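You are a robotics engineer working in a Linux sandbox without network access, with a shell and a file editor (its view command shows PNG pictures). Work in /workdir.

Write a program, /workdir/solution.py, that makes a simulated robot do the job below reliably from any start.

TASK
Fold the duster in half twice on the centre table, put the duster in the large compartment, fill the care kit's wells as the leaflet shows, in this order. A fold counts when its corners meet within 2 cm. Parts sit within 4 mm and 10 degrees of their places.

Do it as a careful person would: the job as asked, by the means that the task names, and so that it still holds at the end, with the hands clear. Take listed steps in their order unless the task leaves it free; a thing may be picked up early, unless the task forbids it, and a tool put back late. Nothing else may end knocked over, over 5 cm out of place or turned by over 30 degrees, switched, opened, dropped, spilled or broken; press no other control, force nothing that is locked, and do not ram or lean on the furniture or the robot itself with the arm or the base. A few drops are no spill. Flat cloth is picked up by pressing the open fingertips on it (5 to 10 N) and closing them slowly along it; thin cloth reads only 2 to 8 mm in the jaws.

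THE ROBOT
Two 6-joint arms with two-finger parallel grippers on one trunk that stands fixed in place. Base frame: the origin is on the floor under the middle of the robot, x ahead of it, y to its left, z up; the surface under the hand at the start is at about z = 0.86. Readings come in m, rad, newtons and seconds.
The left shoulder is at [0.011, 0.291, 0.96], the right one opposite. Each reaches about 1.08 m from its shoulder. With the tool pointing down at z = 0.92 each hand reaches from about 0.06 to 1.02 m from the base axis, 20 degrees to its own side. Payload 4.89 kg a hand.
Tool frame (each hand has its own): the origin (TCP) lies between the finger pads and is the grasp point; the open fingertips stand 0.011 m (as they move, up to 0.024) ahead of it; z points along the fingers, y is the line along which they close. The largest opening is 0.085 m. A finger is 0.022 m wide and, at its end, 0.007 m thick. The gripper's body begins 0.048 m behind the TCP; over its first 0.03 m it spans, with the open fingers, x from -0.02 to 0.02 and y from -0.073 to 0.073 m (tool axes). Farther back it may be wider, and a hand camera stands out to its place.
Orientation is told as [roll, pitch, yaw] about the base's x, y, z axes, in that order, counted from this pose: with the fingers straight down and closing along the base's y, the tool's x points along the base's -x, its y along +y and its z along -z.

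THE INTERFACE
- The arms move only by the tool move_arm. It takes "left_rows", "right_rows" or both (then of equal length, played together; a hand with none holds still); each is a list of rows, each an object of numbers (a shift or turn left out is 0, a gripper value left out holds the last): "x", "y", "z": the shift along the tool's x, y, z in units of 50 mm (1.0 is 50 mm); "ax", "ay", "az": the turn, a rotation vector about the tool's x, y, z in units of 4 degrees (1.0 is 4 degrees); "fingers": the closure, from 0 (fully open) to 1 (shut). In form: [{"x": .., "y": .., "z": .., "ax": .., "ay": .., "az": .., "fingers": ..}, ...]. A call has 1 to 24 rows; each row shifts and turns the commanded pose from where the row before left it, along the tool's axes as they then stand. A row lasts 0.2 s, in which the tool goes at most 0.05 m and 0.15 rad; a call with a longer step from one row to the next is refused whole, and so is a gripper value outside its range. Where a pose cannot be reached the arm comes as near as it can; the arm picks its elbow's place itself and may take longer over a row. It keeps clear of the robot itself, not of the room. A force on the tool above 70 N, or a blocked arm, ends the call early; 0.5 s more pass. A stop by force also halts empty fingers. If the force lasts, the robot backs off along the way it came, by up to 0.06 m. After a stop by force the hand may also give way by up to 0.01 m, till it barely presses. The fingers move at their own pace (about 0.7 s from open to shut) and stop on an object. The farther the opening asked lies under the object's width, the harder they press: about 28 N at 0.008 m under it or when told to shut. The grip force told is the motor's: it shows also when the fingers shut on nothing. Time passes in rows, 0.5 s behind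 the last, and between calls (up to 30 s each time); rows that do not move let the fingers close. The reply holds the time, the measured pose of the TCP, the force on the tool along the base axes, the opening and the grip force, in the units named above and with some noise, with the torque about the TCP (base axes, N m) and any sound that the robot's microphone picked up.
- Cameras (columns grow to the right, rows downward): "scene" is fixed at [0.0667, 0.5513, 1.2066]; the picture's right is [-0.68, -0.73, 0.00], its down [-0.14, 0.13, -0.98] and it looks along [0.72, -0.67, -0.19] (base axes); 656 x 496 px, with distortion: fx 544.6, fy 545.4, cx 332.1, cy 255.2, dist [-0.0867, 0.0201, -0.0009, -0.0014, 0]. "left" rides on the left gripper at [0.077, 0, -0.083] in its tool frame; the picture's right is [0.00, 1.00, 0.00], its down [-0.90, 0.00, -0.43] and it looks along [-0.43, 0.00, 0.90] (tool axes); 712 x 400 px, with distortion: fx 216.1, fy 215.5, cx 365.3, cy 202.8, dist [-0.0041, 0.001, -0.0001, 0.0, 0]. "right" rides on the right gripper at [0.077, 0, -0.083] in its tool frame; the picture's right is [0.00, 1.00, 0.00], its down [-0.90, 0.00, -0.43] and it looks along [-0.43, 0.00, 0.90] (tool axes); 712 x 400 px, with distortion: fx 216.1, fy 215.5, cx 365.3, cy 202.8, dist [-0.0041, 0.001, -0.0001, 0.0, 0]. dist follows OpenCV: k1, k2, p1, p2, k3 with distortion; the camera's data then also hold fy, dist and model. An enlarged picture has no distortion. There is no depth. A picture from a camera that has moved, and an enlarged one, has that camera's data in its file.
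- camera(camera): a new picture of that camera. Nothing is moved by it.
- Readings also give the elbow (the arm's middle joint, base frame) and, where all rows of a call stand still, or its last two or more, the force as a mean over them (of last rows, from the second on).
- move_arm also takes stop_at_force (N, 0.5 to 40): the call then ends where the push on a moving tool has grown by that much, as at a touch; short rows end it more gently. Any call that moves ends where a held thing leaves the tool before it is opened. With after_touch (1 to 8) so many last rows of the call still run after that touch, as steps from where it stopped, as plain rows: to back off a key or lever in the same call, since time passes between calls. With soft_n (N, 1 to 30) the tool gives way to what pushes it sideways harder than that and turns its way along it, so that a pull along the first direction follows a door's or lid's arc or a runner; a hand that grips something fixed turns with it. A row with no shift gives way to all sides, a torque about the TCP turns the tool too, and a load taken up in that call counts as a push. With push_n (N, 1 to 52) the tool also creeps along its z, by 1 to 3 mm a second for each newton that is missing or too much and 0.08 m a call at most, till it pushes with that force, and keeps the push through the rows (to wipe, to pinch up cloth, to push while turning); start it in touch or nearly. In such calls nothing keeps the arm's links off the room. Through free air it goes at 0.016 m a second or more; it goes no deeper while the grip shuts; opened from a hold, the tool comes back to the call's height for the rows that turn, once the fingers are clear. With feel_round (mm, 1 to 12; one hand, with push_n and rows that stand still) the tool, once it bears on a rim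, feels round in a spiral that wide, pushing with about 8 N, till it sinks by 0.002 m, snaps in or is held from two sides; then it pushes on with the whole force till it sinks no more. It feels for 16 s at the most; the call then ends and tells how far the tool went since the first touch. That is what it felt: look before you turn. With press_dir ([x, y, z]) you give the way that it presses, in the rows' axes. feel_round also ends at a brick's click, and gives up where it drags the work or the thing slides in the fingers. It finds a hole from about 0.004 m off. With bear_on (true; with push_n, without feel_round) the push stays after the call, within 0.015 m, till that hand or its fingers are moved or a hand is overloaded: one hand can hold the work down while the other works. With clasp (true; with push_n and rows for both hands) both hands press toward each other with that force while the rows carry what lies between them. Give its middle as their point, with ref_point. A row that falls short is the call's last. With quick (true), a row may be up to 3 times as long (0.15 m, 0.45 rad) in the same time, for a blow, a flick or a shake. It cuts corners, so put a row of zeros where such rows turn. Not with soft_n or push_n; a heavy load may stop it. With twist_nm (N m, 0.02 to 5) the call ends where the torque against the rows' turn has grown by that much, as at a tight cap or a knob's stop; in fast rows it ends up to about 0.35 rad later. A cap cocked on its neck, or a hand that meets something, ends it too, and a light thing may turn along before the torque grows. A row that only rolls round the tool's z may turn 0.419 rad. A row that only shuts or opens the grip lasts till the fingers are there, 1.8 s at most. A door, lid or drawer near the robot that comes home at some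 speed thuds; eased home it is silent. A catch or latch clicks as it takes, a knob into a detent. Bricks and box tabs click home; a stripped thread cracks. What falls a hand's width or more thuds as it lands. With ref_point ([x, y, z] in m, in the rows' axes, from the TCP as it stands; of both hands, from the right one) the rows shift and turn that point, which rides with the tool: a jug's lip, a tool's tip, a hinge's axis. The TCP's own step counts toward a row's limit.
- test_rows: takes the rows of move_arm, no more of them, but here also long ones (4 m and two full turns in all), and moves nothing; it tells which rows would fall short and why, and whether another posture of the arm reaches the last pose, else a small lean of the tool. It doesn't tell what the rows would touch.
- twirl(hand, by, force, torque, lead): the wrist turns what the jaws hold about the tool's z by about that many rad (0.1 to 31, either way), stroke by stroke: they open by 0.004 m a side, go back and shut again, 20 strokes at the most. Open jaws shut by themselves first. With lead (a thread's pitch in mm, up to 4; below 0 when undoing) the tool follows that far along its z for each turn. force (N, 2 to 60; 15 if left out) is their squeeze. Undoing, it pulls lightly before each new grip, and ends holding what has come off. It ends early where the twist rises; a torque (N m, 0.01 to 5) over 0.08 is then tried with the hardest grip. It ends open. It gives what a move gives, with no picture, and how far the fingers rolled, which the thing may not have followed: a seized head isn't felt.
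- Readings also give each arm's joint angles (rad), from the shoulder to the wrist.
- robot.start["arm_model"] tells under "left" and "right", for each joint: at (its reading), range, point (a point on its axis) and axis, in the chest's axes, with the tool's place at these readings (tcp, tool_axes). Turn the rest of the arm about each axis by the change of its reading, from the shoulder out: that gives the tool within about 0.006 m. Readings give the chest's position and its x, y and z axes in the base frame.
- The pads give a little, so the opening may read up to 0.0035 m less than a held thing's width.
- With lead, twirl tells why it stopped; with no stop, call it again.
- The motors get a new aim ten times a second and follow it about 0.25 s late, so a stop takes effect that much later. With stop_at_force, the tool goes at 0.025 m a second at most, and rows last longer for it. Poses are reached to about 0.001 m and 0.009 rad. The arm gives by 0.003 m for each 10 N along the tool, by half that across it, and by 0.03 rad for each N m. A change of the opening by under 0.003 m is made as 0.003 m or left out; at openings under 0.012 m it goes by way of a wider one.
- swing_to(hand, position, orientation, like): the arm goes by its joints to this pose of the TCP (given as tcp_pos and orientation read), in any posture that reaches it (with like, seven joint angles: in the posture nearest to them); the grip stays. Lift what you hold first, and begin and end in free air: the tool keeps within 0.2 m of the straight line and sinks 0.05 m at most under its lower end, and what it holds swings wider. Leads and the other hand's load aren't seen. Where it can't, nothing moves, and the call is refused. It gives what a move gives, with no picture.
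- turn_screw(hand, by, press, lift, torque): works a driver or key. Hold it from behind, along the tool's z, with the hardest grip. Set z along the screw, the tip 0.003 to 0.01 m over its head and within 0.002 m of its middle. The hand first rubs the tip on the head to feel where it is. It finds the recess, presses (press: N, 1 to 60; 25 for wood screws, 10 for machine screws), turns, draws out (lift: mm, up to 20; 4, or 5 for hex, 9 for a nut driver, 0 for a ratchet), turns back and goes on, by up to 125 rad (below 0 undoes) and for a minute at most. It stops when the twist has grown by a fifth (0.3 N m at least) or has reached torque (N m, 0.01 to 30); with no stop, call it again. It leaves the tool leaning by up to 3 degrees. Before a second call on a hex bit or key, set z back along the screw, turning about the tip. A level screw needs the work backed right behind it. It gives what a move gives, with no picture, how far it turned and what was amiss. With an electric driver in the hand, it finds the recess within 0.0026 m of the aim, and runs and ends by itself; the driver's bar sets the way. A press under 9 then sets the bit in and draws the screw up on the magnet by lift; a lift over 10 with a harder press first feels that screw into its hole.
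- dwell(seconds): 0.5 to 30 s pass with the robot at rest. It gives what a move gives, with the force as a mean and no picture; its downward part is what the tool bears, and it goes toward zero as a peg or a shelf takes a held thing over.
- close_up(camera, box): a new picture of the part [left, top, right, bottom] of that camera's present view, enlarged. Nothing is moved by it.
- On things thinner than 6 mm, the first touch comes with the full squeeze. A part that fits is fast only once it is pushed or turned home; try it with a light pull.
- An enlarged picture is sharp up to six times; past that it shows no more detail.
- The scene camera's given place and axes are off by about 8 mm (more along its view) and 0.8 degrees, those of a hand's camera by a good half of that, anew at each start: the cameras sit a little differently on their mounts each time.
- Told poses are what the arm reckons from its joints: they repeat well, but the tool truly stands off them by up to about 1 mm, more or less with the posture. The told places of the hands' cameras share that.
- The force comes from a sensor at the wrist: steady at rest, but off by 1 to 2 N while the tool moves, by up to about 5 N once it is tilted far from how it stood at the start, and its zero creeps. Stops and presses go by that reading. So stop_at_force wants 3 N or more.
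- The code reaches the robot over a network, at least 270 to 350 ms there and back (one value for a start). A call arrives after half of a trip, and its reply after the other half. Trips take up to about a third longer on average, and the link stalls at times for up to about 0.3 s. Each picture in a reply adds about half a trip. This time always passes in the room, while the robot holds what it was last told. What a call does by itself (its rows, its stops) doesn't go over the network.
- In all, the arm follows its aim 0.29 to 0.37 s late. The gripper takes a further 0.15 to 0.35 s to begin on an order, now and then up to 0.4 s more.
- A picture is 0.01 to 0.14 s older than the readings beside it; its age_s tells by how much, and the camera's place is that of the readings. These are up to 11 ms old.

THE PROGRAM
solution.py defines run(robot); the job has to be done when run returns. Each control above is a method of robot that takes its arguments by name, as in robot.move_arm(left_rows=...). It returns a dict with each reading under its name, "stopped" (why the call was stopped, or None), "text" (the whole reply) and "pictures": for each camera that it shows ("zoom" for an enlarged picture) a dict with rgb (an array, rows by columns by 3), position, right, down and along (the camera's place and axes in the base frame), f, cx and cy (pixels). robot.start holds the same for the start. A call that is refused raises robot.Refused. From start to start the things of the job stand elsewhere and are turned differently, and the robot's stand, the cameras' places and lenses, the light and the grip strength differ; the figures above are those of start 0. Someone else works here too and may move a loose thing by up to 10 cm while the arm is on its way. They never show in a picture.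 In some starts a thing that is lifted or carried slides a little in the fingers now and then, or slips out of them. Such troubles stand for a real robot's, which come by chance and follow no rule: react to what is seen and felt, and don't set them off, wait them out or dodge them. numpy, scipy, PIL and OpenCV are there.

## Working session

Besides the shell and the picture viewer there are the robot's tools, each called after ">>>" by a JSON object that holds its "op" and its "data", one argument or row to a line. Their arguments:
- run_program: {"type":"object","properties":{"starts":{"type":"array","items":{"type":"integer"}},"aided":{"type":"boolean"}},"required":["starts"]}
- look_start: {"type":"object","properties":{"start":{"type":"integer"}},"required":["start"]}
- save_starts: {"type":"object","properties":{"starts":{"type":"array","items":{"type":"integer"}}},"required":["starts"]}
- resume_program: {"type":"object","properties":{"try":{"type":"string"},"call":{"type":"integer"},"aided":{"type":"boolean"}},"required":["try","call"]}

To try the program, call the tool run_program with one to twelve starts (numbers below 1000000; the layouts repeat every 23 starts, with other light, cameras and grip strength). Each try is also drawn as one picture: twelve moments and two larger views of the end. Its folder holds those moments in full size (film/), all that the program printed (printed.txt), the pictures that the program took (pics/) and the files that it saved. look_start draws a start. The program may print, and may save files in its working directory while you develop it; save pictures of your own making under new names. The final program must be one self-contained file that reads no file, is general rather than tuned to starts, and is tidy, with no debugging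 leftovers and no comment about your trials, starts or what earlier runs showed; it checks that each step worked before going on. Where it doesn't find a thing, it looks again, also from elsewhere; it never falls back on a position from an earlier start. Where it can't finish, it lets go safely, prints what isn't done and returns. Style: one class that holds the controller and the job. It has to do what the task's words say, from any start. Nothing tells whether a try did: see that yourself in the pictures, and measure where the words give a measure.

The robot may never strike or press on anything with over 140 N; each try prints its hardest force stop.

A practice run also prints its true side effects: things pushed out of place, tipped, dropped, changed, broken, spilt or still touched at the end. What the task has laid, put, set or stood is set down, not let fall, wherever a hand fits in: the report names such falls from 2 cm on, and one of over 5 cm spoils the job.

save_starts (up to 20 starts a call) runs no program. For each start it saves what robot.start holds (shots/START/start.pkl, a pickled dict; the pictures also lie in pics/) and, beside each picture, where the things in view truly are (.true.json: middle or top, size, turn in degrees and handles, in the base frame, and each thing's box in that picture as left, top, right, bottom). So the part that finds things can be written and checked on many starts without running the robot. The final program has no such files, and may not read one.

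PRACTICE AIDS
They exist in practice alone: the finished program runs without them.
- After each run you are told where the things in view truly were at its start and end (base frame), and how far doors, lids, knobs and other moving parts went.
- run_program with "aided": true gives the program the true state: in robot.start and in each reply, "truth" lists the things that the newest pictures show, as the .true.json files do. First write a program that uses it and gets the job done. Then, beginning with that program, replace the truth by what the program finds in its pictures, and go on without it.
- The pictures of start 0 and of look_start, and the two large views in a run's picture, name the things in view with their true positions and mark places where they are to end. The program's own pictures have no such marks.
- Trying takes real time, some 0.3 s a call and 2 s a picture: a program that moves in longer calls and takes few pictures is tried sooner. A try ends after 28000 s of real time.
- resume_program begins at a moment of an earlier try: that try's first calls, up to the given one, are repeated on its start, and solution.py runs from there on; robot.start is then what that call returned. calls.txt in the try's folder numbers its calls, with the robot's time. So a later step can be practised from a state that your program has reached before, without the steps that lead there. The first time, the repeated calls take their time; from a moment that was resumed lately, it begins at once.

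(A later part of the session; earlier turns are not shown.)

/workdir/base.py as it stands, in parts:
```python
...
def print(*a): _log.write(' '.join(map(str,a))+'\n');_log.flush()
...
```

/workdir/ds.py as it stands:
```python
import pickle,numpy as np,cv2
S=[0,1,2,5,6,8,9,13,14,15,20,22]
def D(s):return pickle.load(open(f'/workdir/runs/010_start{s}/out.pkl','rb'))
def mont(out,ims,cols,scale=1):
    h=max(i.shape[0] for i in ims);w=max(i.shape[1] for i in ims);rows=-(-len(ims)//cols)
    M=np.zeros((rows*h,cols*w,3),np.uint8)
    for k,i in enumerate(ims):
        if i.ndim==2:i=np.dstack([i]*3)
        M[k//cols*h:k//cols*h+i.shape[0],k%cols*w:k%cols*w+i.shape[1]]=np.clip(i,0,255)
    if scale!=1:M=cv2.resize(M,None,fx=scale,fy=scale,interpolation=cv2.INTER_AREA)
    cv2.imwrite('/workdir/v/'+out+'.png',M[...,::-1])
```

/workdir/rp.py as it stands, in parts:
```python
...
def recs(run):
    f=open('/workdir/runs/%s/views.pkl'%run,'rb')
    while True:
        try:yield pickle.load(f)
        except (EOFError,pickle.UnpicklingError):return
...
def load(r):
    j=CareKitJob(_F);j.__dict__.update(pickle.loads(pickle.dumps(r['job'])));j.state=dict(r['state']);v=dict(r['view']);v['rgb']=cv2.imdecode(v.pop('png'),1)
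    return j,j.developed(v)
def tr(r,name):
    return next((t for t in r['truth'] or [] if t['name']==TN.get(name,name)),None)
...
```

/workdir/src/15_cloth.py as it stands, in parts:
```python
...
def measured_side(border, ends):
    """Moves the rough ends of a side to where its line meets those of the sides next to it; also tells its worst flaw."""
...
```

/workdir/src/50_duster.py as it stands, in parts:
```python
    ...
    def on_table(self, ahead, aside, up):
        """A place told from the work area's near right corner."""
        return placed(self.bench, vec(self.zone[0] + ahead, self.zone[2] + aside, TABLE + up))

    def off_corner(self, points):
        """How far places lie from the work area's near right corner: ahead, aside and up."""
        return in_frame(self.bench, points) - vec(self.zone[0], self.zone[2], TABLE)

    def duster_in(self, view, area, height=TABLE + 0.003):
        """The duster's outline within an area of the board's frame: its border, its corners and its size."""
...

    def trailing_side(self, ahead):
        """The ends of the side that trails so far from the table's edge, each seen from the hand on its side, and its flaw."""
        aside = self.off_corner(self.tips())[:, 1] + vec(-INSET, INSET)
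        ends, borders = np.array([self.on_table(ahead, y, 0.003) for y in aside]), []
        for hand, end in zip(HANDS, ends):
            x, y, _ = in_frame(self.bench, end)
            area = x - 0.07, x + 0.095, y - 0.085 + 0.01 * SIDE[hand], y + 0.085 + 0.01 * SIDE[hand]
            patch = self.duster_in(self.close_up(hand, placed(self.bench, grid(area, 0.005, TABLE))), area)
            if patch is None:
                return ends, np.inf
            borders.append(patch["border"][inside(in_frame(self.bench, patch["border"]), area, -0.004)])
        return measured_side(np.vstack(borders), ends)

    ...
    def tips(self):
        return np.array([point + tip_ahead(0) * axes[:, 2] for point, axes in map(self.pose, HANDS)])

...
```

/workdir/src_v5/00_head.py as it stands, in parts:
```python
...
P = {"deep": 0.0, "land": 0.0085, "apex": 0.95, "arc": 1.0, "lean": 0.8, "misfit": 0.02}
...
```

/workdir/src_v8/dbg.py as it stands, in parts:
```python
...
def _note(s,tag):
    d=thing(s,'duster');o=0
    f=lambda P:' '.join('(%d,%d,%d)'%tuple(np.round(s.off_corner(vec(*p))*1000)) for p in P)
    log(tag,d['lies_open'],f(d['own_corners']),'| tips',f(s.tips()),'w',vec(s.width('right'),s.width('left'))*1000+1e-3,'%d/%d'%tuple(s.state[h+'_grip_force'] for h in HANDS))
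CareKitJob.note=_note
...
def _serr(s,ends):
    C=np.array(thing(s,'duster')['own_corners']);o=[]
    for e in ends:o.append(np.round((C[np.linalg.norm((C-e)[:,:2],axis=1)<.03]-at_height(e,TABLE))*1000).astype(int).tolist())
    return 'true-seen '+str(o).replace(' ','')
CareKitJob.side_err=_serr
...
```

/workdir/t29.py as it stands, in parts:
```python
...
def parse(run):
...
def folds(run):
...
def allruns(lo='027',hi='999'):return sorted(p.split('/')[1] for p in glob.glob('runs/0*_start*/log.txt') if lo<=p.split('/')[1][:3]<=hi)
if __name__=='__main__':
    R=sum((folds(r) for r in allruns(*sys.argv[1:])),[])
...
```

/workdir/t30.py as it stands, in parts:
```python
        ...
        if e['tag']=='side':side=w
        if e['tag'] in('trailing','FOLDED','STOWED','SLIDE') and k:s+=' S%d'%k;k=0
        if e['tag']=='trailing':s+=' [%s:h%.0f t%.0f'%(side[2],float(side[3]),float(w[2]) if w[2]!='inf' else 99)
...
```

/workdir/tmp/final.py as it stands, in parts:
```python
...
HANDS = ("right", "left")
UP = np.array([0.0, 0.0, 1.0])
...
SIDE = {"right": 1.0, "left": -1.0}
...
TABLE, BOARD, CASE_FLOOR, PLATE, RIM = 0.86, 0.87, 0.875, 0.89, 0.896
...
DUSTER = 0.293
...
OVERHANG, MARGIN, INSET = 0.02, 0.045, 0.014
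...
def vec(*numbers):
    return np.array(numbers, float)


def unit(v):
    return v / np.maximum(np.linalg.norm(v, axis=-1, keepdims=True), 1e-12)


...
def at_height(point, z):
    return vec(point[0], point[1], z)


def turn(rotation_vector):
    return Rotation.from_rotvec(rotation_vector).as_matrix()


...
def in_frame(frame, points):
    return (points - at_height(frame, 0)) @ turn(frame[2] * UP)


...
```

```bash
cd /workdir && cat > t31.py <<'EOF'
from t29 import *
rows={'trailing':[],'side':[]}
for run in allruns('026'):
    n=0
    for e in parse(run):
        w=e['l'].split()
        if e['tag']=='SLIDE':n=int(w[2])
        if e['tag'] in rows and 'true-seen' in e['l']:
            f=float(w[2] if e['tag']=='trailing' else w[3]);k=n if e['tag']=='trailing' else int(w[2])
            T=eval(e['l'].split('true-seen ')[1])
            if k==0 and f<15:rows[e['tag']].append((f,max([np.linalg.norm(np.subtract(t[0],(0,0,1))) if t else 30 for t in T]),max([np.linalg.norm(t[0][:2]) if t else 30 for t in T]),run[:3]+run[9:]))
for k,r in rows.items():
    print(k,len(r));print(' '.join('%.1f:%.0f/%.0f'%x[:3] for x in sorted(r)))
EOF
python3 t31.py
```

```text
trailing 54
1.3:6/4 1.5:2/1 1.5:4/3 1.6:3/3 1.6:6/6 1.7:1/1 1.7:3/3 2.0:9/6 2.2:11/6 2.3:1/1 2.4:8/5 2.5:2/1 2.6:20/13 2.8:2/2 2.9:3/3 2.9:14/8 3.0:4/4 3.0:5/4 3.1:17/12 3.2:3/3 3.2:3/3 3.2:12/6 3.3:3/3 3.3:4/4 3.3:4/4 3.4:13/13 3.5:3/3 3.6:5/4 3.6:9/5 3.8:12/6 4.0:6/6 4.1:5/5 4.2:3/3 4.2:3/3 4.3:6/6 4.3:9/5 4.3:11/5 4.5:20/12 4.7:14/8 4.9:6/4 5.0:17/13 5.1:4/4 5.2:10/7 5.2:19/13 5.6:5/5 5.6:6/6 5.8:19/14 7.0:10/7 7.4:16/11 8.4:8/8 9.1:21/17 10.1:12/12 11.8:15/15 14.4:13/13
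side 185
1.6:5/3 1.8:3/2 2.2:6/2 2.3:3/3 2.5:14/6 2.7:14/7 2.7:14/5 2.8:7/3 2.9:3/3 2.9:4/3 2.9:7/4 2.9:13/7 2.9:15/8 2.9:18/13 3.1:5/5 3.1:6/5 3.1:6/5 3.1:9/5 3.1:56/7 3.2:3/3 3.2:6/5 3.2:9/3 3.3:5/4 3.3:7/4 3.3:14/2 3.4:1/1 3.4:2/2 3.4:5/3 3.4:8/6 3.4:8/4 3.4:30/30 3.5:1/1 3.5:10/6 3.5:30/30 3.6:1/1 3.6:1/1 3.6:2/1 3.6:4/4 3.6:4/4 3.6:8/4 3.6:16/4 3.6:19/12 3.7:5/4 3.7:8/6 3.7:13/7 3.8:9/6 3.8:9/5 3.9:2/2 3.9:7/4 3.9:9/5 4.0:1/1 4.0:9/4 4.1:5/5 4.2:4/1 4.2:4/3 4.2:7/4 4.2:31/6 4.2:32/6 4.3:3/3 4.3:10/4 4.3:10/3 4.3:13/6 4.3:13/7 4.3:13/8 4.3:15/8 4.4:5/4 4.4:6/4 4.4:9/2 4.4:11/5 4.4:27/4 4.5:2/2 4.5:13/13 4.5:30/30 4.6:4/4 4.7:6/6 4.8:9/6 4.8:15/7 4.8:30/30 4.9:8/3 4.9:9/4 4.9:16/9 4.9:20/4 4.9:31/6 4.9:31/7 4.9:43/8 5.0:4/4 5.0:8/3 5.0:10/6 5.0:13/13 5.0:13/9 5.0:45/9 5.1:1/1 5.1:7/4 5.1:10/4 5.1:14/8 5.1:31/4 5.1:33/30 5.2:9/3 5.2:10/5 5.2:45/11 5.3:7/7 5.3:11/5 5.3:20/10 5.3:43/9 5.4:4/3 5.4:5/5 5.4:15/7 5.4:16/3 5.4:79/15 5.5:4/4 5.6:4/4 5.6:7/3 5.6:8/7 5.6:8/7 5.6:11/6 5.6:60/13 5.7:17/4 5.7:44/11 5.8:5/5 5.9:5/5 5.9:6/6 5.9:12/7 6.0:45/7 6.1:14/3 6.1:21/13 6.1:24/14 6.2:15/4 6.2:22/5 6.3:60/15 6.4:17/11 6.4:17/5 6.5:66/14 6.5:96/25 6.7:12/6 6.9:86/20 7.0:19/11 7.1:12/6 7.1:14/8 7.3:9/9 7.3:11/11 7.3:11/11 7.3:78/20 7.7:15/13 7.8:14/9 7.8:59/16 7.9:17/9 8.1:14/13 8.2:10/10 8.3:18/11 8.4:9/4 8.4:13/3 8.7:7/5 8.9:15/4 8.9:15/5 8.9:15/15 8.9:15/15 8.9:21/16 9.0:31/21 9.1:23/19 9.2:10/8 9.2:21/15 9.3:10/8 9.3:15/10 9.3:15/10 9.3:57/14 9.5:10/8 9.5:12/11 9.5:15/5 9.5:15/5 9.5:22/19 9.6:10/8 9.7:11/10 9.8:8/6 10.0:11/11 10.0:23/20 10.2:16/5 10.2:16/5 10.4:14/6 10.7:11/9 10.7:11/10 11.0:26/22 11.0:31/14 11.5:22/22 13.2:19/6 13.3:40/23
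```

```bash
cd /workdir && cat > t32.py <<'EOF'
from t29 import *
def pg(C,n):
    D=np.linalg.norm(C[:,None]-C,axis=-1)
    return D.max() if n==2 else min(max(D[0,1],D[2,3]),max(D[0,3],D[1,2]))
R=sum((folds(r) for r in allruns('026')),[])
for n in(0,1,2):
    rows=[]
    for f in R:
        if f['n']==n and 'clamped' in f and f['next']:
            rows.append((max(f['clamped']['w']),f['clamped']['w'],f['down']['w'],pg(f['next']['C'],min(n+1,2)),f['run'][1:3]+'_'+f['run'][9:]))
    print('clamp',n,' '.join('%.1f/%.1f(%.1f/%.1f):%d%s'%(*r[1],*r[2],r[3],'*'+r[4] if r[3]>15 else '') for r in sorted(rows)))
EOF
python3 t32.py
```

```text
clamp 0 1.5/1.5(1.5/1.5):4 1.5/1.5(1.5/1.5):5 1.6/1.6(1.6/1.6):5 1.6/1.6(1.6/1.6):7 1.6/1.6(1.6/1.6):7 1.7/1.7(1.7/1.7):14 1.5/1.9(1.5/1.5):3 1.6/1.9(1.6/1.9):11 1.9/1.6(1.6/1.6):9 1.9/1.9(1.7/1.7):9 1.5/2.0(1.5/1.5):11 1.7/2.0(1.7/2.0):8 2.0/1.5(1.5/1.5):15*28_53 2.0/1.6(1.6/1.6):3 2.0/1.6(1.6/1.6):8 2.0/1.6(2.0/1.6):9 2.0/1.7(1.7/1.7):7 2.0/1.7(2.0/1.7):6 2.0/2.0(1.5/2.0):7 2.0/2.0(1.5/2.0):8 2.0/2.0(1.5/2.0):9 2.0/2.0(1.6/2.0):4 2.0/2.0(1.6/2.0):9 2.0/2.0(1.6/2.0):10 2.0/2.0(1.7/1.7):6 2.0/2.0(2.0/1.6):9 2.0/2.0(2.0/2.0):4 2.0/2.0(2.0/2.0):6 1.8/2.1(1.8/2.1):4 2.1/1.6(1.6/1.6):9 2.1/1.7(1.7/1.7):12 2.1/2.1(1.6/2.1):6 2.1/2.1(1.6/2.1):7 2.1/2.1(2.1/2.1):6 2.0/2.3(2.0/2.0):4 2.3/2.0(2.0/2.0):12 2.5/1.5(1.9/1.5):5 2.5/2.0(2.0/2.0):7 2.5/2.0(2.5/1.7):20*29_72 2.5/2.0(2.5/2.0):22*33_72 2.5/2.1(2.1/1.5):15*28_63 2.0/2.6(2.0/2.0):8 2.7/2.0(2.0/2.0):9 2.0/2.8(1.5/2.0):17*27_68 2.0/2.8(2.0/2.5):39*29_72 2.9/2.1(2.1/2.1):9 2.9/2.2(2.9/2.2):10 2.4/3.2(2.4/2.8):18*33_1056 3.2/2.0(2.4/2.0):12 2.6/3.5(1.9/1.6):16*27_66 2.9/10.4(2.1/10.4):21*28_54
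clamp 1 2.3/2.3(2.3/2.3):8 2.3/2.3(2.3/2.3):10 2.4/2.4(2.4/2.4):12 2.4/2.4(2.4/2.4):13 2.5/2.5(2.5/2.5):10 2.6/2.6(1.9/2.6):26*27_66 2.6/2.6(2.6/2.3):10 2.3/2.7(2.3/2.7):15*28_51 2.7/2.3(2.3/2.3):9 2.7/2.4(2.4/2.4):7 2.7/2.4(2.4/2.4):11 2.7/2.4(2.4/2.4):12 2.7/2.4(2.4/2.4):13 2.7/2.5(2.5/2.5):10 2.7/2.7(2.4/2.4):9 2.3/2.8(2.3/2.3):11 2.8/2.4(2.8/2.4):9 2.8/2.4(2.8/2.4):18*27_68 2.8/2.5(2.5/2.5):9 2.8/2.8(2.3/2.3):8 2.8/2.8(2.4/2.4):12 2.8/2.8(2.8/2.5):9 2.9/2.4(2.4/2.4):8 2.9/2.4(2.4/2.4):8 2.9/2.4(2.9/2.4):16*28_53 2.9/2.9(2.3/2.3):12 2.9/2.9(2.4/2.4):10 2.9/2.9(2.9/2.5):15*29_70 2.9/2.9(2.9/2.9):13 3.1/2.5(2.5/2.5):11 3.1/2.9(2.9/2.3):9 3.1/3.1(2.9/2.3):9 3.2/2.3(3.2/2.3):17*29_69 3.2/2.7(2.7/2.4):9 3.2/2.8(2.8/2.4):9 3.2/2.9(2.9/2.3):5 3.2/2.9(2.9/2.3):9 3.2/2.9(2.9/2.3):11 3.2/2.9(2.9/2.5):21*28_63 2.9/3.3(2.4/2.9):14 2.9/3.3(2.9/2.9):16*33_1025 3.1/3.5(2.7/2.7):7 3.5/3.2(2.9/2.9):14 2.3/3.6(2.3/2.7):21*29_74 2.7/3.6(2.4/3.2):13 3.6/2.3(2.9/2.3):23*28_54 2.7/3.9(2.3/2.7):9
clamp 2 3.8/3.8(3.8/3.8):12 4.0/4.0(3.6/4.0):17*29_74 4.0/4.0(4.0/4.0):8 4.0/4.0(4.0/4.0):8 4.0/4.0(4.0/4.0):10 4.0/4.0(4.0/4.0):11 4.1/4.1(4.1/4.1):20*27_68 4.3/3.9(4.3/3.9):10 4.3/4.0(4.0/4.0):9 4.3/4.0(4.3/4.0):13 4.3/4.3(4.0/4.0):6 4.3/4.3(4.3/4.0):9 4.3/4.3(4.3/4.1):13 4.4/3.9(3.9/3.9):8 4.4/4.0(4.0/3.5):9 4.4/4.0(4.0/4.0):12 4.4/4.4(4.1/4.1):16*33_1041 4.4/4.4(4.4/4.0):14 4.4/4.4(4.4/4.1):10 4.4/4.4(4.4/4.1):10 4.5/4.0(4.5/4.0):12 4.5/4.5(4.5/3.8):15*26_21 4.6/3.8(4.6/3.8):14 4.6/4.2(4.2/4.2):11 4.6/4.2(4.6/4.2):13 4.7/4.3(4.0/4.0):7 4.7/4.4(4.4/4.0):16*28_63 4.7/4.7(4.4/3.9):9 4.8/3.9(4.4/3.9):10 4.8/4.0(4.0/4.0):12 4.8/4.4(4.4/4.0):9 4.8/4.4(4.4/4.1):13 4.8/4.5(4.5/3.9):11 5.2/4.4(4.4/4.0):9 5.2/4.8(4.4/4.0):14 5.3/4.0(4.0/4.0):12 5.3/4.5(3.9/3.9):11 5.5/4.3(4.3/3.9):8 5.6/4.3(4.3/4.0):10 5.6/4.3(5.2/4.0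):9 5.6/4.4(4.8/4.1):11 6.0/4.8(4.3/4.1):11
```

```bash
cd /workdir && cat > t33.py <<'EOF'
# trailing corners at the apex: crops with truth, and what became of them
from rp import *
import t29,multiprocessing as mp
def one(run):
    F=[f for f in t29.folds(run) if f['n']==0 and f['kind']=='FOLDED'];out=[];L=t29.parse(run)
    apex=[e for e in L if e['tag']=='apex']
    for r in recs(run):
        if 'trailing_side' in r['by'] and r['job']['folds']==0:
            j,v=load(r);hand=v['hand'];t=tr(r,'duster')
            if t is None:continue
            aside = j.off_corner(j.tips())[:, 1] + vec(-INSET, INSET);end=j.on_table(.02,aside[HANDS.index(hand)],.003)
            x, y, _ = in_frame(j.bench, end);area = x - 0.07, x + 0.095, y - 0.085 + 0.01 * SIDE[hand], y + 0.085 + 0.01 * SIDE[hand]
            d=j.duster_in(v,area)
            if d is None:continue
            C=np.array(t['own_corners']);k=np.argmin(np.linalg.norm(C-end,axis=1))
            f=next((f for f in F if abs(f['apex']['t']-r['t'])<3),None)
            out.append(dict(run=run,t=r['t'],hand=hand,d={q:d[q] for q in('border','mask','colours')},o=d['cells'][0,0],yaw=j.bench[2],bench=j.bench,area=area,end=end,true=C[k],k=k,off=j.off_corner(C[k])*1000,f=f))
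    return out
if __name__=='__main__':
    runs=[r for r in t29.allruns('026') if glob.glob('runs/%s/views.pkl'%r)]
    with mp.Pool(2) as P:R=sum(P.map(one,runs),[])
    pickle.dump(R,open('tmp/trail.pkl','wb'));print(len(R))
EOF
time python3 t33.py
cat > t34.py <<'EOF'
from rp import *
R=pickle.load(open('tmp/trail.pkl','rb'));rows=[]
for r in R:
    f=r['f']
    if not f or not f['next']:continue
    C=f['next']['C'];k=r['k'];D=np.linalg.norm(C-C[k],axis=1);D[k]=1e9;p=D.argmin();s=1 if r['hand']=='right' else -1
    m=np.array([1,s,1]);r['gap']=D[p];r['rel']=(C[k]-C[p])*m;r['moved']=(C[k]-r['off'])*m;rows.append(r)
rows.sort(key=lambda r:-r['gap']);ims=[]
for r in rows[:20]+rows[-10:]:
    px=lambda P:(P-r['o'])@turn(r['yaw']*UP)*1000
    im=np.clip(r['d']['colours']*170,0,255).astype(np.uint8);c=px(r['true']);e=px(r['end']);im=cv2.copyMakeBorder(im,60,60,60,60,0);s=1 if r['hand']=='right' else -1
    i,j=int(e[0])+60+15,int(e[1])+60+15*s;im=cv2.resize(im[i-42:i+42,j-42:j+42],(252,252),interpolation=cv2.INTER_CUBIC)
    cv2.circle(im,(int((c[1]+60-j+42.5)*3),int((c[0]+60-i+42.5)*3)),4,(0,0,255),1)
    cv2.putText(im,'%s z%d g%d'%(r['run'][1:3]+r['run'][9:],r['off'][2],r['gap']),(2,230),0,.55,(0,0,0),2);cv2.putText(im,'rel%s mv%s'%(str(r['rel'].astype(int)),str(r['moved'].round().astype(int))),(2,247),0,.42,(0,0,0),1);ims.append(im)
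mont('a',ims,6,1)
print([(int(r['off'][2]),int(r['gap'])) for r in sorted(rows,key=lambda r:-r['off'][2])[:30]])
EOF
python3 t34.py
```

```text
multiprocessing.pool.RemoteTraceback: 
"""
Traceback (most recent call last):
  File "/workdir/t33.py", line 8, in one
    if 'trailing_side' in r['by'] and r['job']['folds']==0:
                                      ~~~~~~~~^^^^^^^^^
KeyError: 'folds'
"""

The above exception was the direct cause of the following exception:

Traceback (most recent call last):
  File "/workdir/t33.py", line 21, in <module>
    with mp.Pool(2) as P:R=sum(P.map(one,runs),[])
                               ~~~~~^^^^^^^^^^
KeyError: 'folds'

real	0m4.070s
user	0m4.281s
sys	0m1.011s
Traceback (most recent call last):
  File "/workdir/t34.py", line 2, in <module>
    R=pickle.load(open('tmp/trail.pkl','rb'));rows=[]
                  ~~~~^^^^^^^^^^^^^^^^^^^^^^
FileNotFoundError: [Errno 2] No such file or directory: 'tmp/trail.pkl'
```

View /workdir/v/a.png

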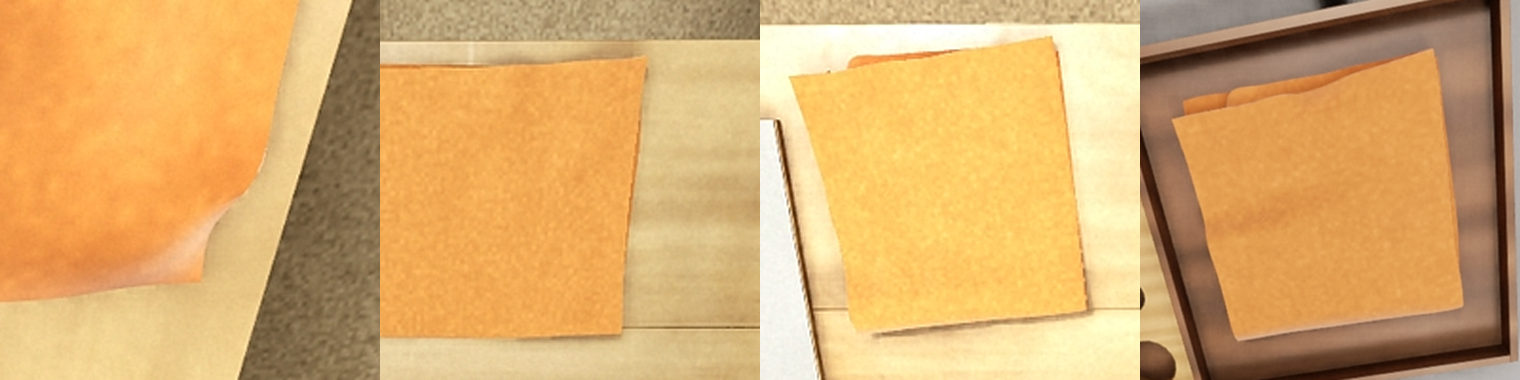

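```bash
cd /workdir && sed -i "s/r\['job'\]\['folds'\]==0/r['job'].get('folds')==0/" t33.py && time python3 t33.py && python3 t34.py
```

```text
82
[(16, 3), (14, 8), (13, 15), (13, 20), (13, 7), (13, 6), (12, 7), (12, 5), (11, 11), (11, 2), (11, 8), (10, 39), (10, 4), (9, 6), (8, 12), (8, 5), (8, 4), (7, 2), (7, 2), (7, 7), (7, 7), (5, 4), (5, 22), (4, 12), (4, 5), (4, 8), (4, 8), (4, 3), (3, 4), (2, 15)]
real	0m3.143s
user	0m4.298s
sys	0m0.699s
```

View /workdir/v/a.png

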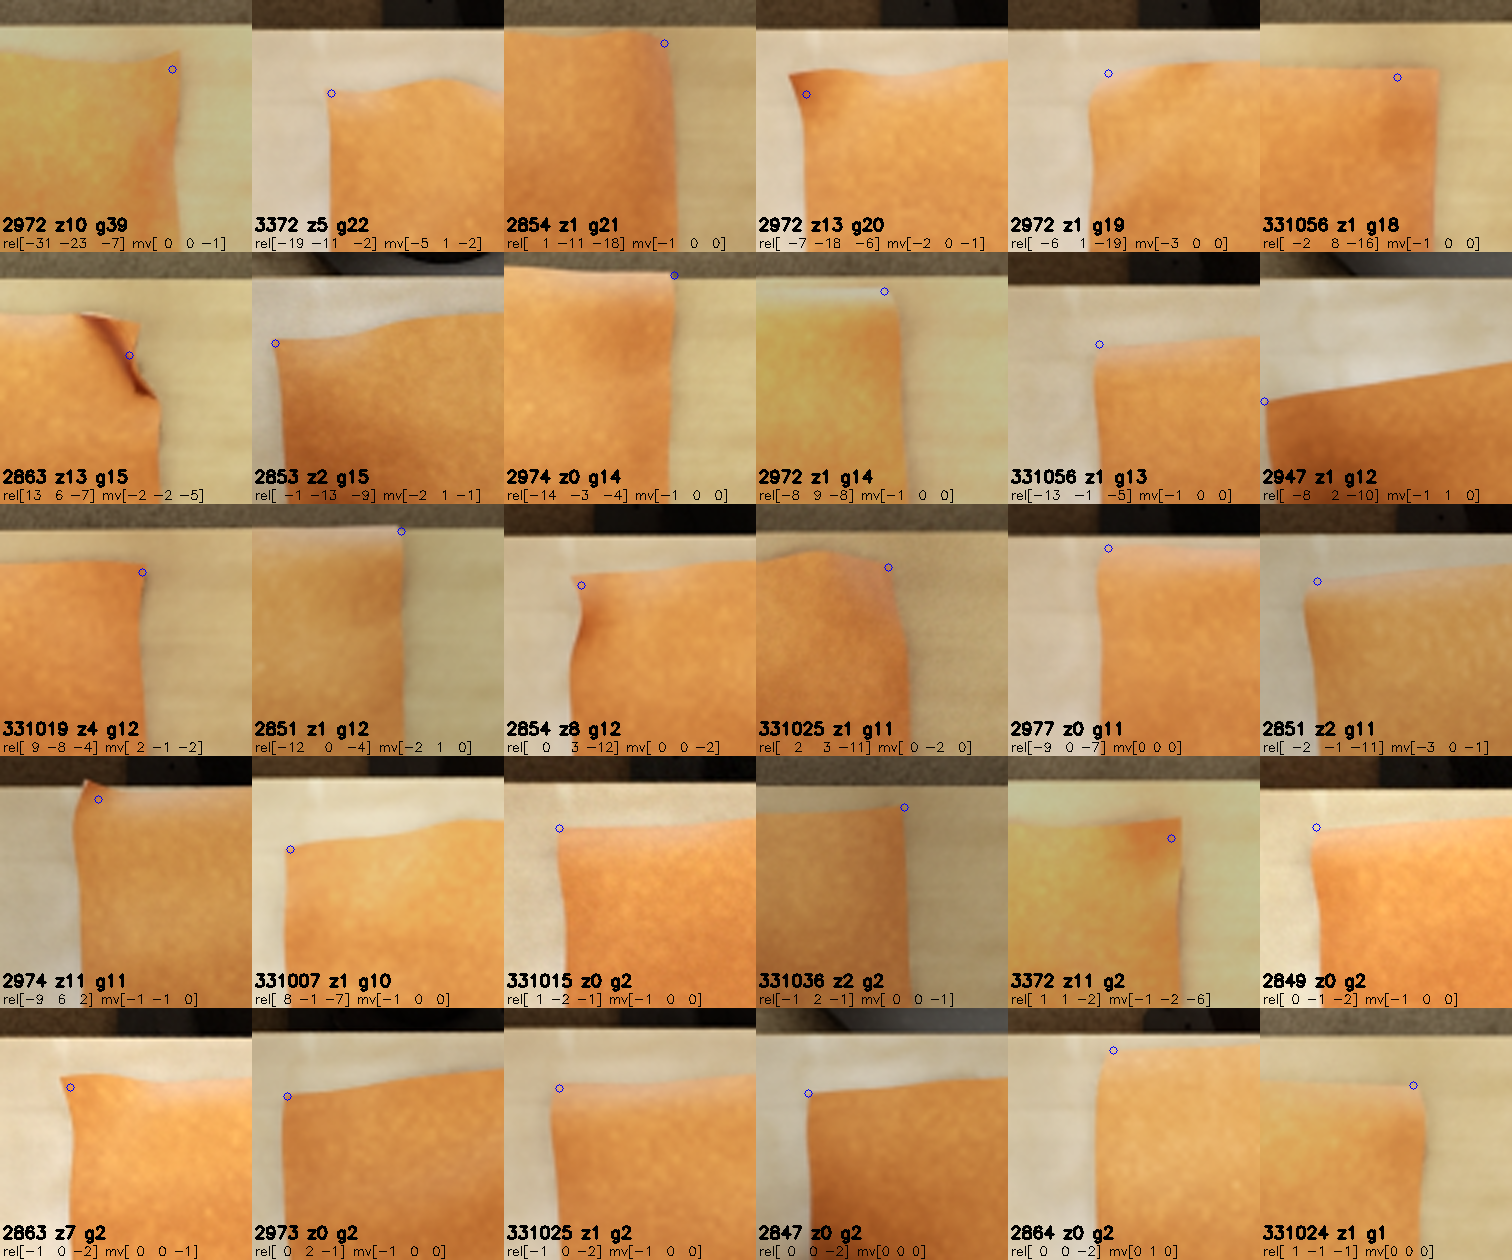

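```bash
cd /workdir && cat > pm4.py <<'EOF'
# overview pictures (left camera, high) of an unaided run
import sys,cv2,glob,json,numpy as np
ims=[];cols=int(sys.argv[1]);W=int(sys.argv[2])
for run in sys.argv[3:]:
  for p in sorted(glob.glob('runs/%s/pics/*_zoom.json'%run)):
    j=json.load(open(p));pos=j.get('position') or j.get('pos')
    if pos[2]>1.27 and pos[1]>-0.05 and j['f']>330:
        im=cv2.imread(p[:-4]+'png')[:,120:560];im=cv2.resize(im,(W,W*398//440),interpolation=cv2.INTER_AREA)
        cv2.putText(im,run[9:]+' '+p.split('/')[-1][:3],(4,W*398//440-6),0,.5,(0,0,0),2);ims.append(im)
while len(ims)%cols:ims.append(0*ims[0])
cv2.imwrite('v/a.png',np.vstack([np.hstack(ims[i:i+cols]) for i in range(0,len(ims),cols)]))
EOF
cat runs/035_start111/pics/307_zoom.json | head -c 600; python3 pm4.py 9 175 035_start111 035_start107
```

```text
{"position": [0.678, 0.2839, 1.3285], "right": [0.0064, 0.9855, -0.1694], "down": [0.8538, 0.0827, 0.5139], "along": [0.5205, -0.1479, -0.8409], "f": 366.7, "cx": 326.6, "cy": 322.2, "age_s": 0.051}
```

View /workdir/v/a.png

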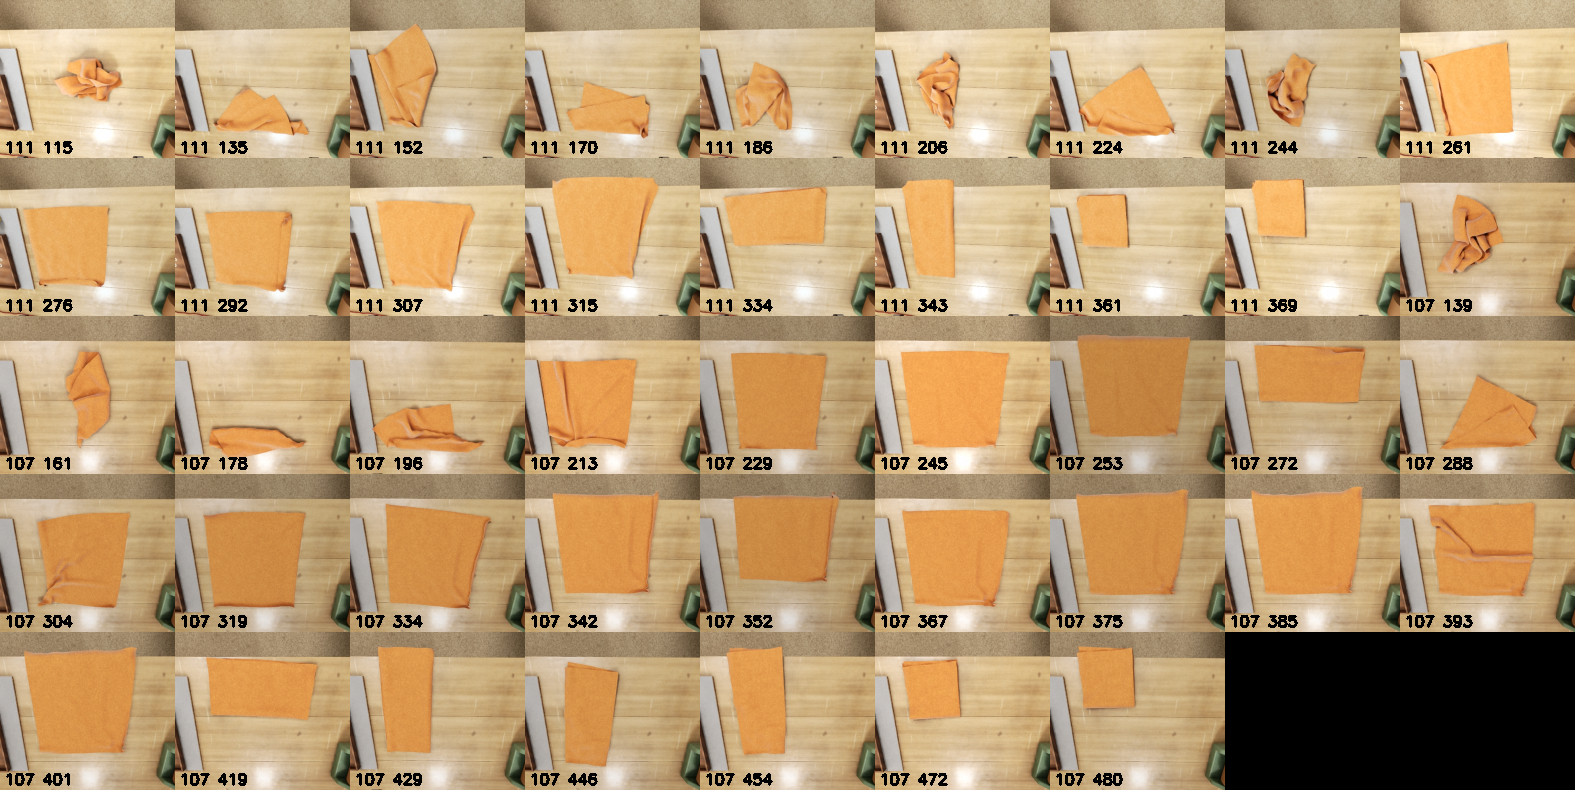

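```bash
cd /workdir && cat > t35.py <<'EOF'
# per-corner flaw (seen / true) over consecutive flat states
from rp import *
import t29,multiprocessing as mp
def one(run):
    L=t29.parse(run);out=[];last=0
    for r in recs(run):
        if 'see_duster' in r['by'] and 'bring_over_edge' not in r['by']:
            try:j,v=load(r);near,far,right,left=j.zone
            except Exception:continue
            t=tr(r,'duster')
            if t is None:continue
            acts=[]
            for e in L:
                if last<=e['t']<int(r['t'])-1:
                    if e['tag']=='SPREAD':acts.append(e['l'].split()[2][0]+''.join(a for a,b in re.findall(r'c(\d):(\d+)',e['l']) if int(b)<40))
                    if e['tag']=='clamped':acts.append('C'+''.join(map(str,np.argsort(e['C'][:,0])[:2])))
                    if e['tag'] in('FOLDED','STOWED'):acts.append(e['tag'][0])
            last=int(r['t'])-1
            d=j.duster_in(v,(near-.05,far,right-.04,left));s=''
            if d is not None and d['area']>.75*DUSTER**2:
                C=np.array(t['own_corners']);C0=at_height(C.T,[TABLE+.003]*4).T;o=[]
                for k in range(4):
                    a,b=C0[k],C0[(k+1)%4];mid=C0.mean(0)
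                    flip=np.cross(unit(b-a),UP)@(mid-a)<0
                    ends,_=measured_side(d['border'],[b,a] if flip else [a,b]);e=ends[int(flip)]
                    o.append('%2.0f/%2.0f%s'%(np.linalg.norm(d['border']-e,axis=1).min()*1000,np.linalg.norm((C[k]-e)[:2])*1000,'^' if C[k,2]>TABLE+.008 else ' '))
                s='['+' '.join(o)+']'
            out.append(('+'.join(acts),s))
    return run,out
if __name__=='__main__':
    import re
    runs=[r for r in t29.allruns(*sys.argv[1:]) if glob.glob('runs/%s/views.pkl'%r)]
    with mp.Pool(2) as P:
        for run,out in P.map(one,runs):
            if sum(bool(s) for a,s in out)>1:print(run[1:3],run[9:],' '.join(a+s for a,s in out))
EOF
sed -i 's/^import t29,/import re,t29,/' t35.py; time python3 t35.py 027
```

```text
27 46  t0 t2 t31 e21[ 1/ 0  56/ 0   2/ 4   3/ 2 ] [ 2/ 0  56/ 0   3/ 6^ 16/10 ] e0[ 1/ 0^ 51/ 0   1/ 7^  4/ 2 ] [ 1/ 0^ 51/ 0   3/ 5^ 10/ 3 ] e0[ 3/ 0^ 48/ 0   1/ 8^  5/ 2 ] [ 1/ 0  48/ 0   3/ 5^ 10/ 3 ] e01[ 1/ 0^ 44/ 0   2/ 7^  4/ 1 ] [ 1/ 0  44/ 0   2/ 5^  9/ 2 ] e0[ 1/ 0^ 42/ 0   2/ 7^  5/ 2 ] [ 1/ 0  43/ 0   3/ 5^  9/ 2 ] [ 1/ 0  43/ 0   3/ 5^  9/ 1 ] e01[ 1/ 0^ 38/ 0   2/ 9^  5/ 1 ] [ 0/ 0  39/ 0   2/ 6^  9/ 1 ] C32+F  C21+F  C02+S   t3  t e30[ 4/12^  4/ 4   1/ 1   1/10^] [ 5/12^  4/ 3   4/ 1   3/ 9^] C21+F  C01+F  C01+S   t0 e3 t2[ 2/ 0  68/ 0   9/25   4/ 3 ] [ 2/ 0  67/ 0   7/ 8   2/ 3 ] C03+F  C32+F 
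27 47  t23[ 4/ 4   5/ 4^  8/26^  3/18^] [ 6/ 5   4/ 1   0/ 7^  2/12^] [ 3/ 9   4/ 6   1/ 5^  1/12^] e23[ 3/ 2   4/ 4^  3/ 6   8/20^] [ 6/ 3   4/ 2   4/ 4   9/19^] e32[ 2/ 2   5/ 4^  3/ 5^ 11/24^] [ 4/ 3   4/ 2   3/ 2^ 10/22^] C10[ 1/ 1   3/ 1   4/ 4  15/16 ] [ 3/ 0   4/ 4  10/30  17/19 ]  t0 e10[ 4/ 6   4/13^  2/ 7  10/ 8 ] [ 4/ 9   6/11^ 10/11  10/11 ] e01[ 3/ 3   2/13^  3/ 7   9/ 8 ]  e0[ 7/22  51/ 0   5/10  11/ 8 ] e30[ 4/27^  4/ 1   5/ 5   9/45^] [ 2/25^  4/ 4   4/ 4  11/44^] t0 e21[ 4/ 1  11/18^  0/ 7^  8/13 ] [ 4/ 2  11/17^  1/ 5^  9/11 ] t2[ 2/29^ 13/13^  6/18^ 21/ 0 ] t1[42/ 0   3/28^  3/ 4  16/ 0^] e23[ 2/31   8/ 7^  6/25   8/18^] e01[ 1/27^ 21/ 0   2/ 2   2/22^] e23[ 2/32   7/ 6^  5/23   4/23^] e01[ 2/33   8/ 7   3/ 1   1/21^] e23[ 3/34   8/ 6^  4/26^  6/28^] e01[ 1/33   9/ 7^  1/ 2   2/25^] e23[ 4/34   8/ 6^  5/25   2/27^] e01[ 2/36^ 10/ 0   2/ 2   2/22^] e23[ 4/35  10/ 8^  5/24   1/28^] e01[ 0/38^ 12/ 0^  2/ 2   2/22 ] e23[ 4/34   9/ 7^  7/26^  1/39^] e01[ 1/37^  9/ 0^  2/ 2   1/22 ] e23[ 4/35  10/ 8^  5/ 7^  2/21^]
27 48  t0 e32[ 3/ 5   4/ 7   3/22^  3/16^] [ 3/ 2   4/ 6   3/26^  1/17 ] C01+F  C12+F 
27 50  t0 e1 e01[ 0/ 3   1/ 0^ 11/ 0   6/ 2 ]  e01[ 1/ 4   0/29^  6/39^  5/ 2 ]  e01[ 1/ 2   1/23^  5/38^  5/ 2 ] [ 4/ 6   8/ 5   8/11   6/ 6 ] e30[ 4/ 3   4/ 4   3/ 2   9/ 7 ] [ 2/ 3   4/ 3   5/ 3   8/ 5 ] C21+F  C01+F 
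27 55  t0 e23[ 2/ 1   2/ 3   4/11^  5/13^] [ 4/ 0   3/ 3   5/10^  6/12^] C01+F  C12+F 
27 56  t0 e23[ 2/ 1   3/ 2   1/11^  3/13^] [ 3/ 1   3/ 3   3/10^  4/11^] C01+F  C21+F 
27 57  t0 e10[10/11^  3/ 6   5/ 6^  4/ 3 ] [ 5/10   3/ 5   0/ 2   7/ 2 ] e10[ 2/33   6/ 5   3/ 4  11/ 9 ] [ 4/15   6/ 5   1/ 2   8/ 3 ] C32+F  C21+F 
27 59  t32 e03[ 1/ 0   4/ 2   3/ 1   0/ 0 ] [ 3/29   4/ 1   2/ 2   1/30 ] C21+F  C23+F  C20+S     t e01[ 0/22   0/20   3/ 1   3/ 0 ] [ 1/23   1/19   4/ 1   7/ 0 ] [ 2/23   1/19   5/ 3   3/ 1 ] [ 2/22   0/19   4/ 3   5/10 ] [ 2/22   0/18   9/ 4   7/15 ] e01[ 7/31^  0/22   3/ 1   4/ 1 ] [ 6/28   1/22   4/ 1   6/ 1 ] [ 6/29   1/23   4/ 3   3/ 1 ] [ 6/29   1/21   4/ 3   4/ 9 ]    e10[ 1/35   2/23^  3/ 1   3/ 0 ] [ 1/34   1/21   3/ 2   7/ 1 ] [ 1/34   2/20   4/ 2   4/ 2 ] [ 1/34   1/19   3/ 3   5/11 ] [ 1/34   1/20   2/ 7   7/14 ]    e10[ 4/38   1/22   3/ 1   3/ 0 ] [ 3/37   1/19   3/ 2   7/ 2 ] [ 2/36   1/19   3/ 2   2/ 1 ] [ 2/37   1/18   2/ 4   5/11 ] [ 3/36   1/18   5/ 5   5/13 ]    e10[ 1/36   0/23^  3/ 2   3/ 1 ] [ 1/34   0/22   3/ 2   7/ 0 ] [ 1/33   1/22   4/ 1   6/ 2 ] [ 2/34   1/21   3/ 4   2/ 1 ] [ 1/33   1/22   6/ 2   4/ 8 ]
27 65  t0 e32[ 2/ 4   3/ 3   5/ 4   3/10^] [ 3/ 1   3/ 3   3/ 5   3/ 9^] C01+F  C21+F 
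27 66  t0 e32[ 3/ 5   3/ 4   4/21^  2/21 ] [ 6/ 2   4/ 6   3/26   2/19 ] C01+F  C12+F 
27 68  t0 e3[ 2/ 8^  4/ 8^  2/ 3   6/11^] [ 4/ 4  15/19  13/50   5/10^]  e10[ 6/ 5   5/ 6   2/ 3   4/ 7^] [ 5/ 4   3/ 5   3/ 3   2/ 8^] C32+F  C03+F 
28 54  t0 e21  t2 e03[ 2/10^  1/ 1   3/ 3   6/14^] [ 2/ 8^  2/ 6   3/11   6/13^] [ 2/ 7^  2/ 5   3/ 3   6/12^] [ 2/ 7^  2/ 7   2/ 8   5/12^] [ 2/ 6^  2/ 4   1/ 1^  6/12^] e21[ 3/ 2   4/11^  2/ 9^  5/ 7 ] [ 2/ 3   4/11^  2/ 9^  4/ 4 ] [ 3/ 2   5/10^  1/10^  4/ 6 ] [ 3/ 4   5/12^  2/ 9^  3/ 2 ] [ 3/ 2   5/11^  0/11^  4/ 5 ] e03[ 3/11^  2/ 1   4/ 5   5/14^] [ 4/11^  3/ 2   2/ 7   6/13^] [ 2/ 7^  3/ 2   2/ 5^  6/12^] [ 3/ 9^  3/ 3   1/ 8   5/13^] [ 2/ 8^  2/ 2   2/ 5^  5/12^] e01[ 3/ 7   6/10^  4/ 4   4/ 8^] C23+F C03+F
28 63  t0 t1 e3[ 3/ 8^  0/ 0   4/ 3  13/21^] e2[ 2/ 3   1/ 2   4/ 6  12/13 ] C01+F C03+F
28 64  t0 e3[ 2/ 5^  5/ 6   1/ 0   1/ 0 ] e10 t2 e23[ 2/ 5   3/ 2   2/ 8^  5/13^] C10+F C03+F
28 67  t0 e3[ 2/ 7^  3/34  94/ 0   6/12^] t3[36/ 0   6/12^  3/ 4   8/13^] e32[ 3/ 2   5/ 2   1/18   2/ 6^] C10+F C03+F
29 69  t23 e01[ 1/ 0^ 41/ 0   7/ 0^  4/ 2 ] e03[ 2/ 4   3/ 3   2/ 1   6/ 9^] C21+F C01+F
29 72   t20 e12 t3 e0  t20 e3[ 4/ 4^  8/ 7   8/18^  6/ 7 ] e30[10/ 5   6/11^  2/ 2   5/15^] C21+F t1 e23[ 2/ 1   8/16^  1/17   2/ 4^] e03[10/12   8/15^  2/ 1   1/ 6^] [ 9/ 5   2/15   2/ 2   2/ 3^]  t13 t13 t31 e0 t1[ 6/ 6   3/14^  3/ 4^  9/15^] C23+F t2 e1 t0[11/ 6^  6/ 0   4/ 3   6/ 4 ] [ 6/11^ 16/30  10/ 8   6/ 5 ] [ 7/ 9^ 13/30   7/ 6   7/ 9 ] C23[ 5/ 5  14/19^  1/ 2  17/30^] e21[ 3/ 4^ 10/ 9   3/ 2   6/ 2 ] C03+F t0 e2  t3
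29 73  t0 t1 t2 t2 e20 e3  t0 t[81/ 0  20/ 0   2/ 1   1/ 0^] e32[ 4/ 2   5/ 6   1/ 5^  4/ 2 ] C01+F C12+F
33 1024  t0 t2 e30[ 3/ 3^  3/ 4   2/ 3   5/14^] C21[ 1/ 2^  3/ 7   3/ 2   7/13^] [ 1/ 3^  5/ 8   4/ 6   5/12^] [ 0/ 3^  4/ 6   7/ 5   6/14^] e03[ 1/ 4   2/ 2   3/ 3   2/ 7^] C12+F C32+F
33 1025  t32 e1[ 2/ 0  25/ 0^  4/ 0^ 13/23^] e0[ 2/14^  2/ 1   2/ 3   7/20^] C12+F C23+F
33 1036  t23[ 3/ 4   7/ 9^  2/22^  5/ 6 ] C10[ 4/ 4   4/ 3   1/ 4^  4/ 4 ] [ 3/ 2   4/ 6^  1/ 3   6/ 7 ] e32[ 2/ 2   4/ 6^  1/ 1   8/13^] C01[ 1/ 2   2/ 3   2/ 3  10/11 ] e23[ 6/14^  3/ 2   0/ 1^  3/11^] C10[ 1/ 2   2/ 4   2/ 3   7/ 9 ] C32+F C21+F
33 1047  t0 e1[ 1/ 5   6/11^  0/ 2   6/ 2 ] C03[ 3/11   5/11^  1/ 3   7/ 2 ] [ 2/ 1   7/11   3/ 5   5/ 5 ] C03                                                                                                   
33 1056  t0 e3 e32[ 3/12   4/ 4   5/12^  7/12^] e10[ 1/12^  4/12^  3/ 2   2/ 6^] C32+F t e23 t0 e30[ 1/ 5   5/ 5   5/ 6   4/ 5 ] C21+F C01+F
real	0m47.273s
user	1m15.190s
sys	0m1.932s
```

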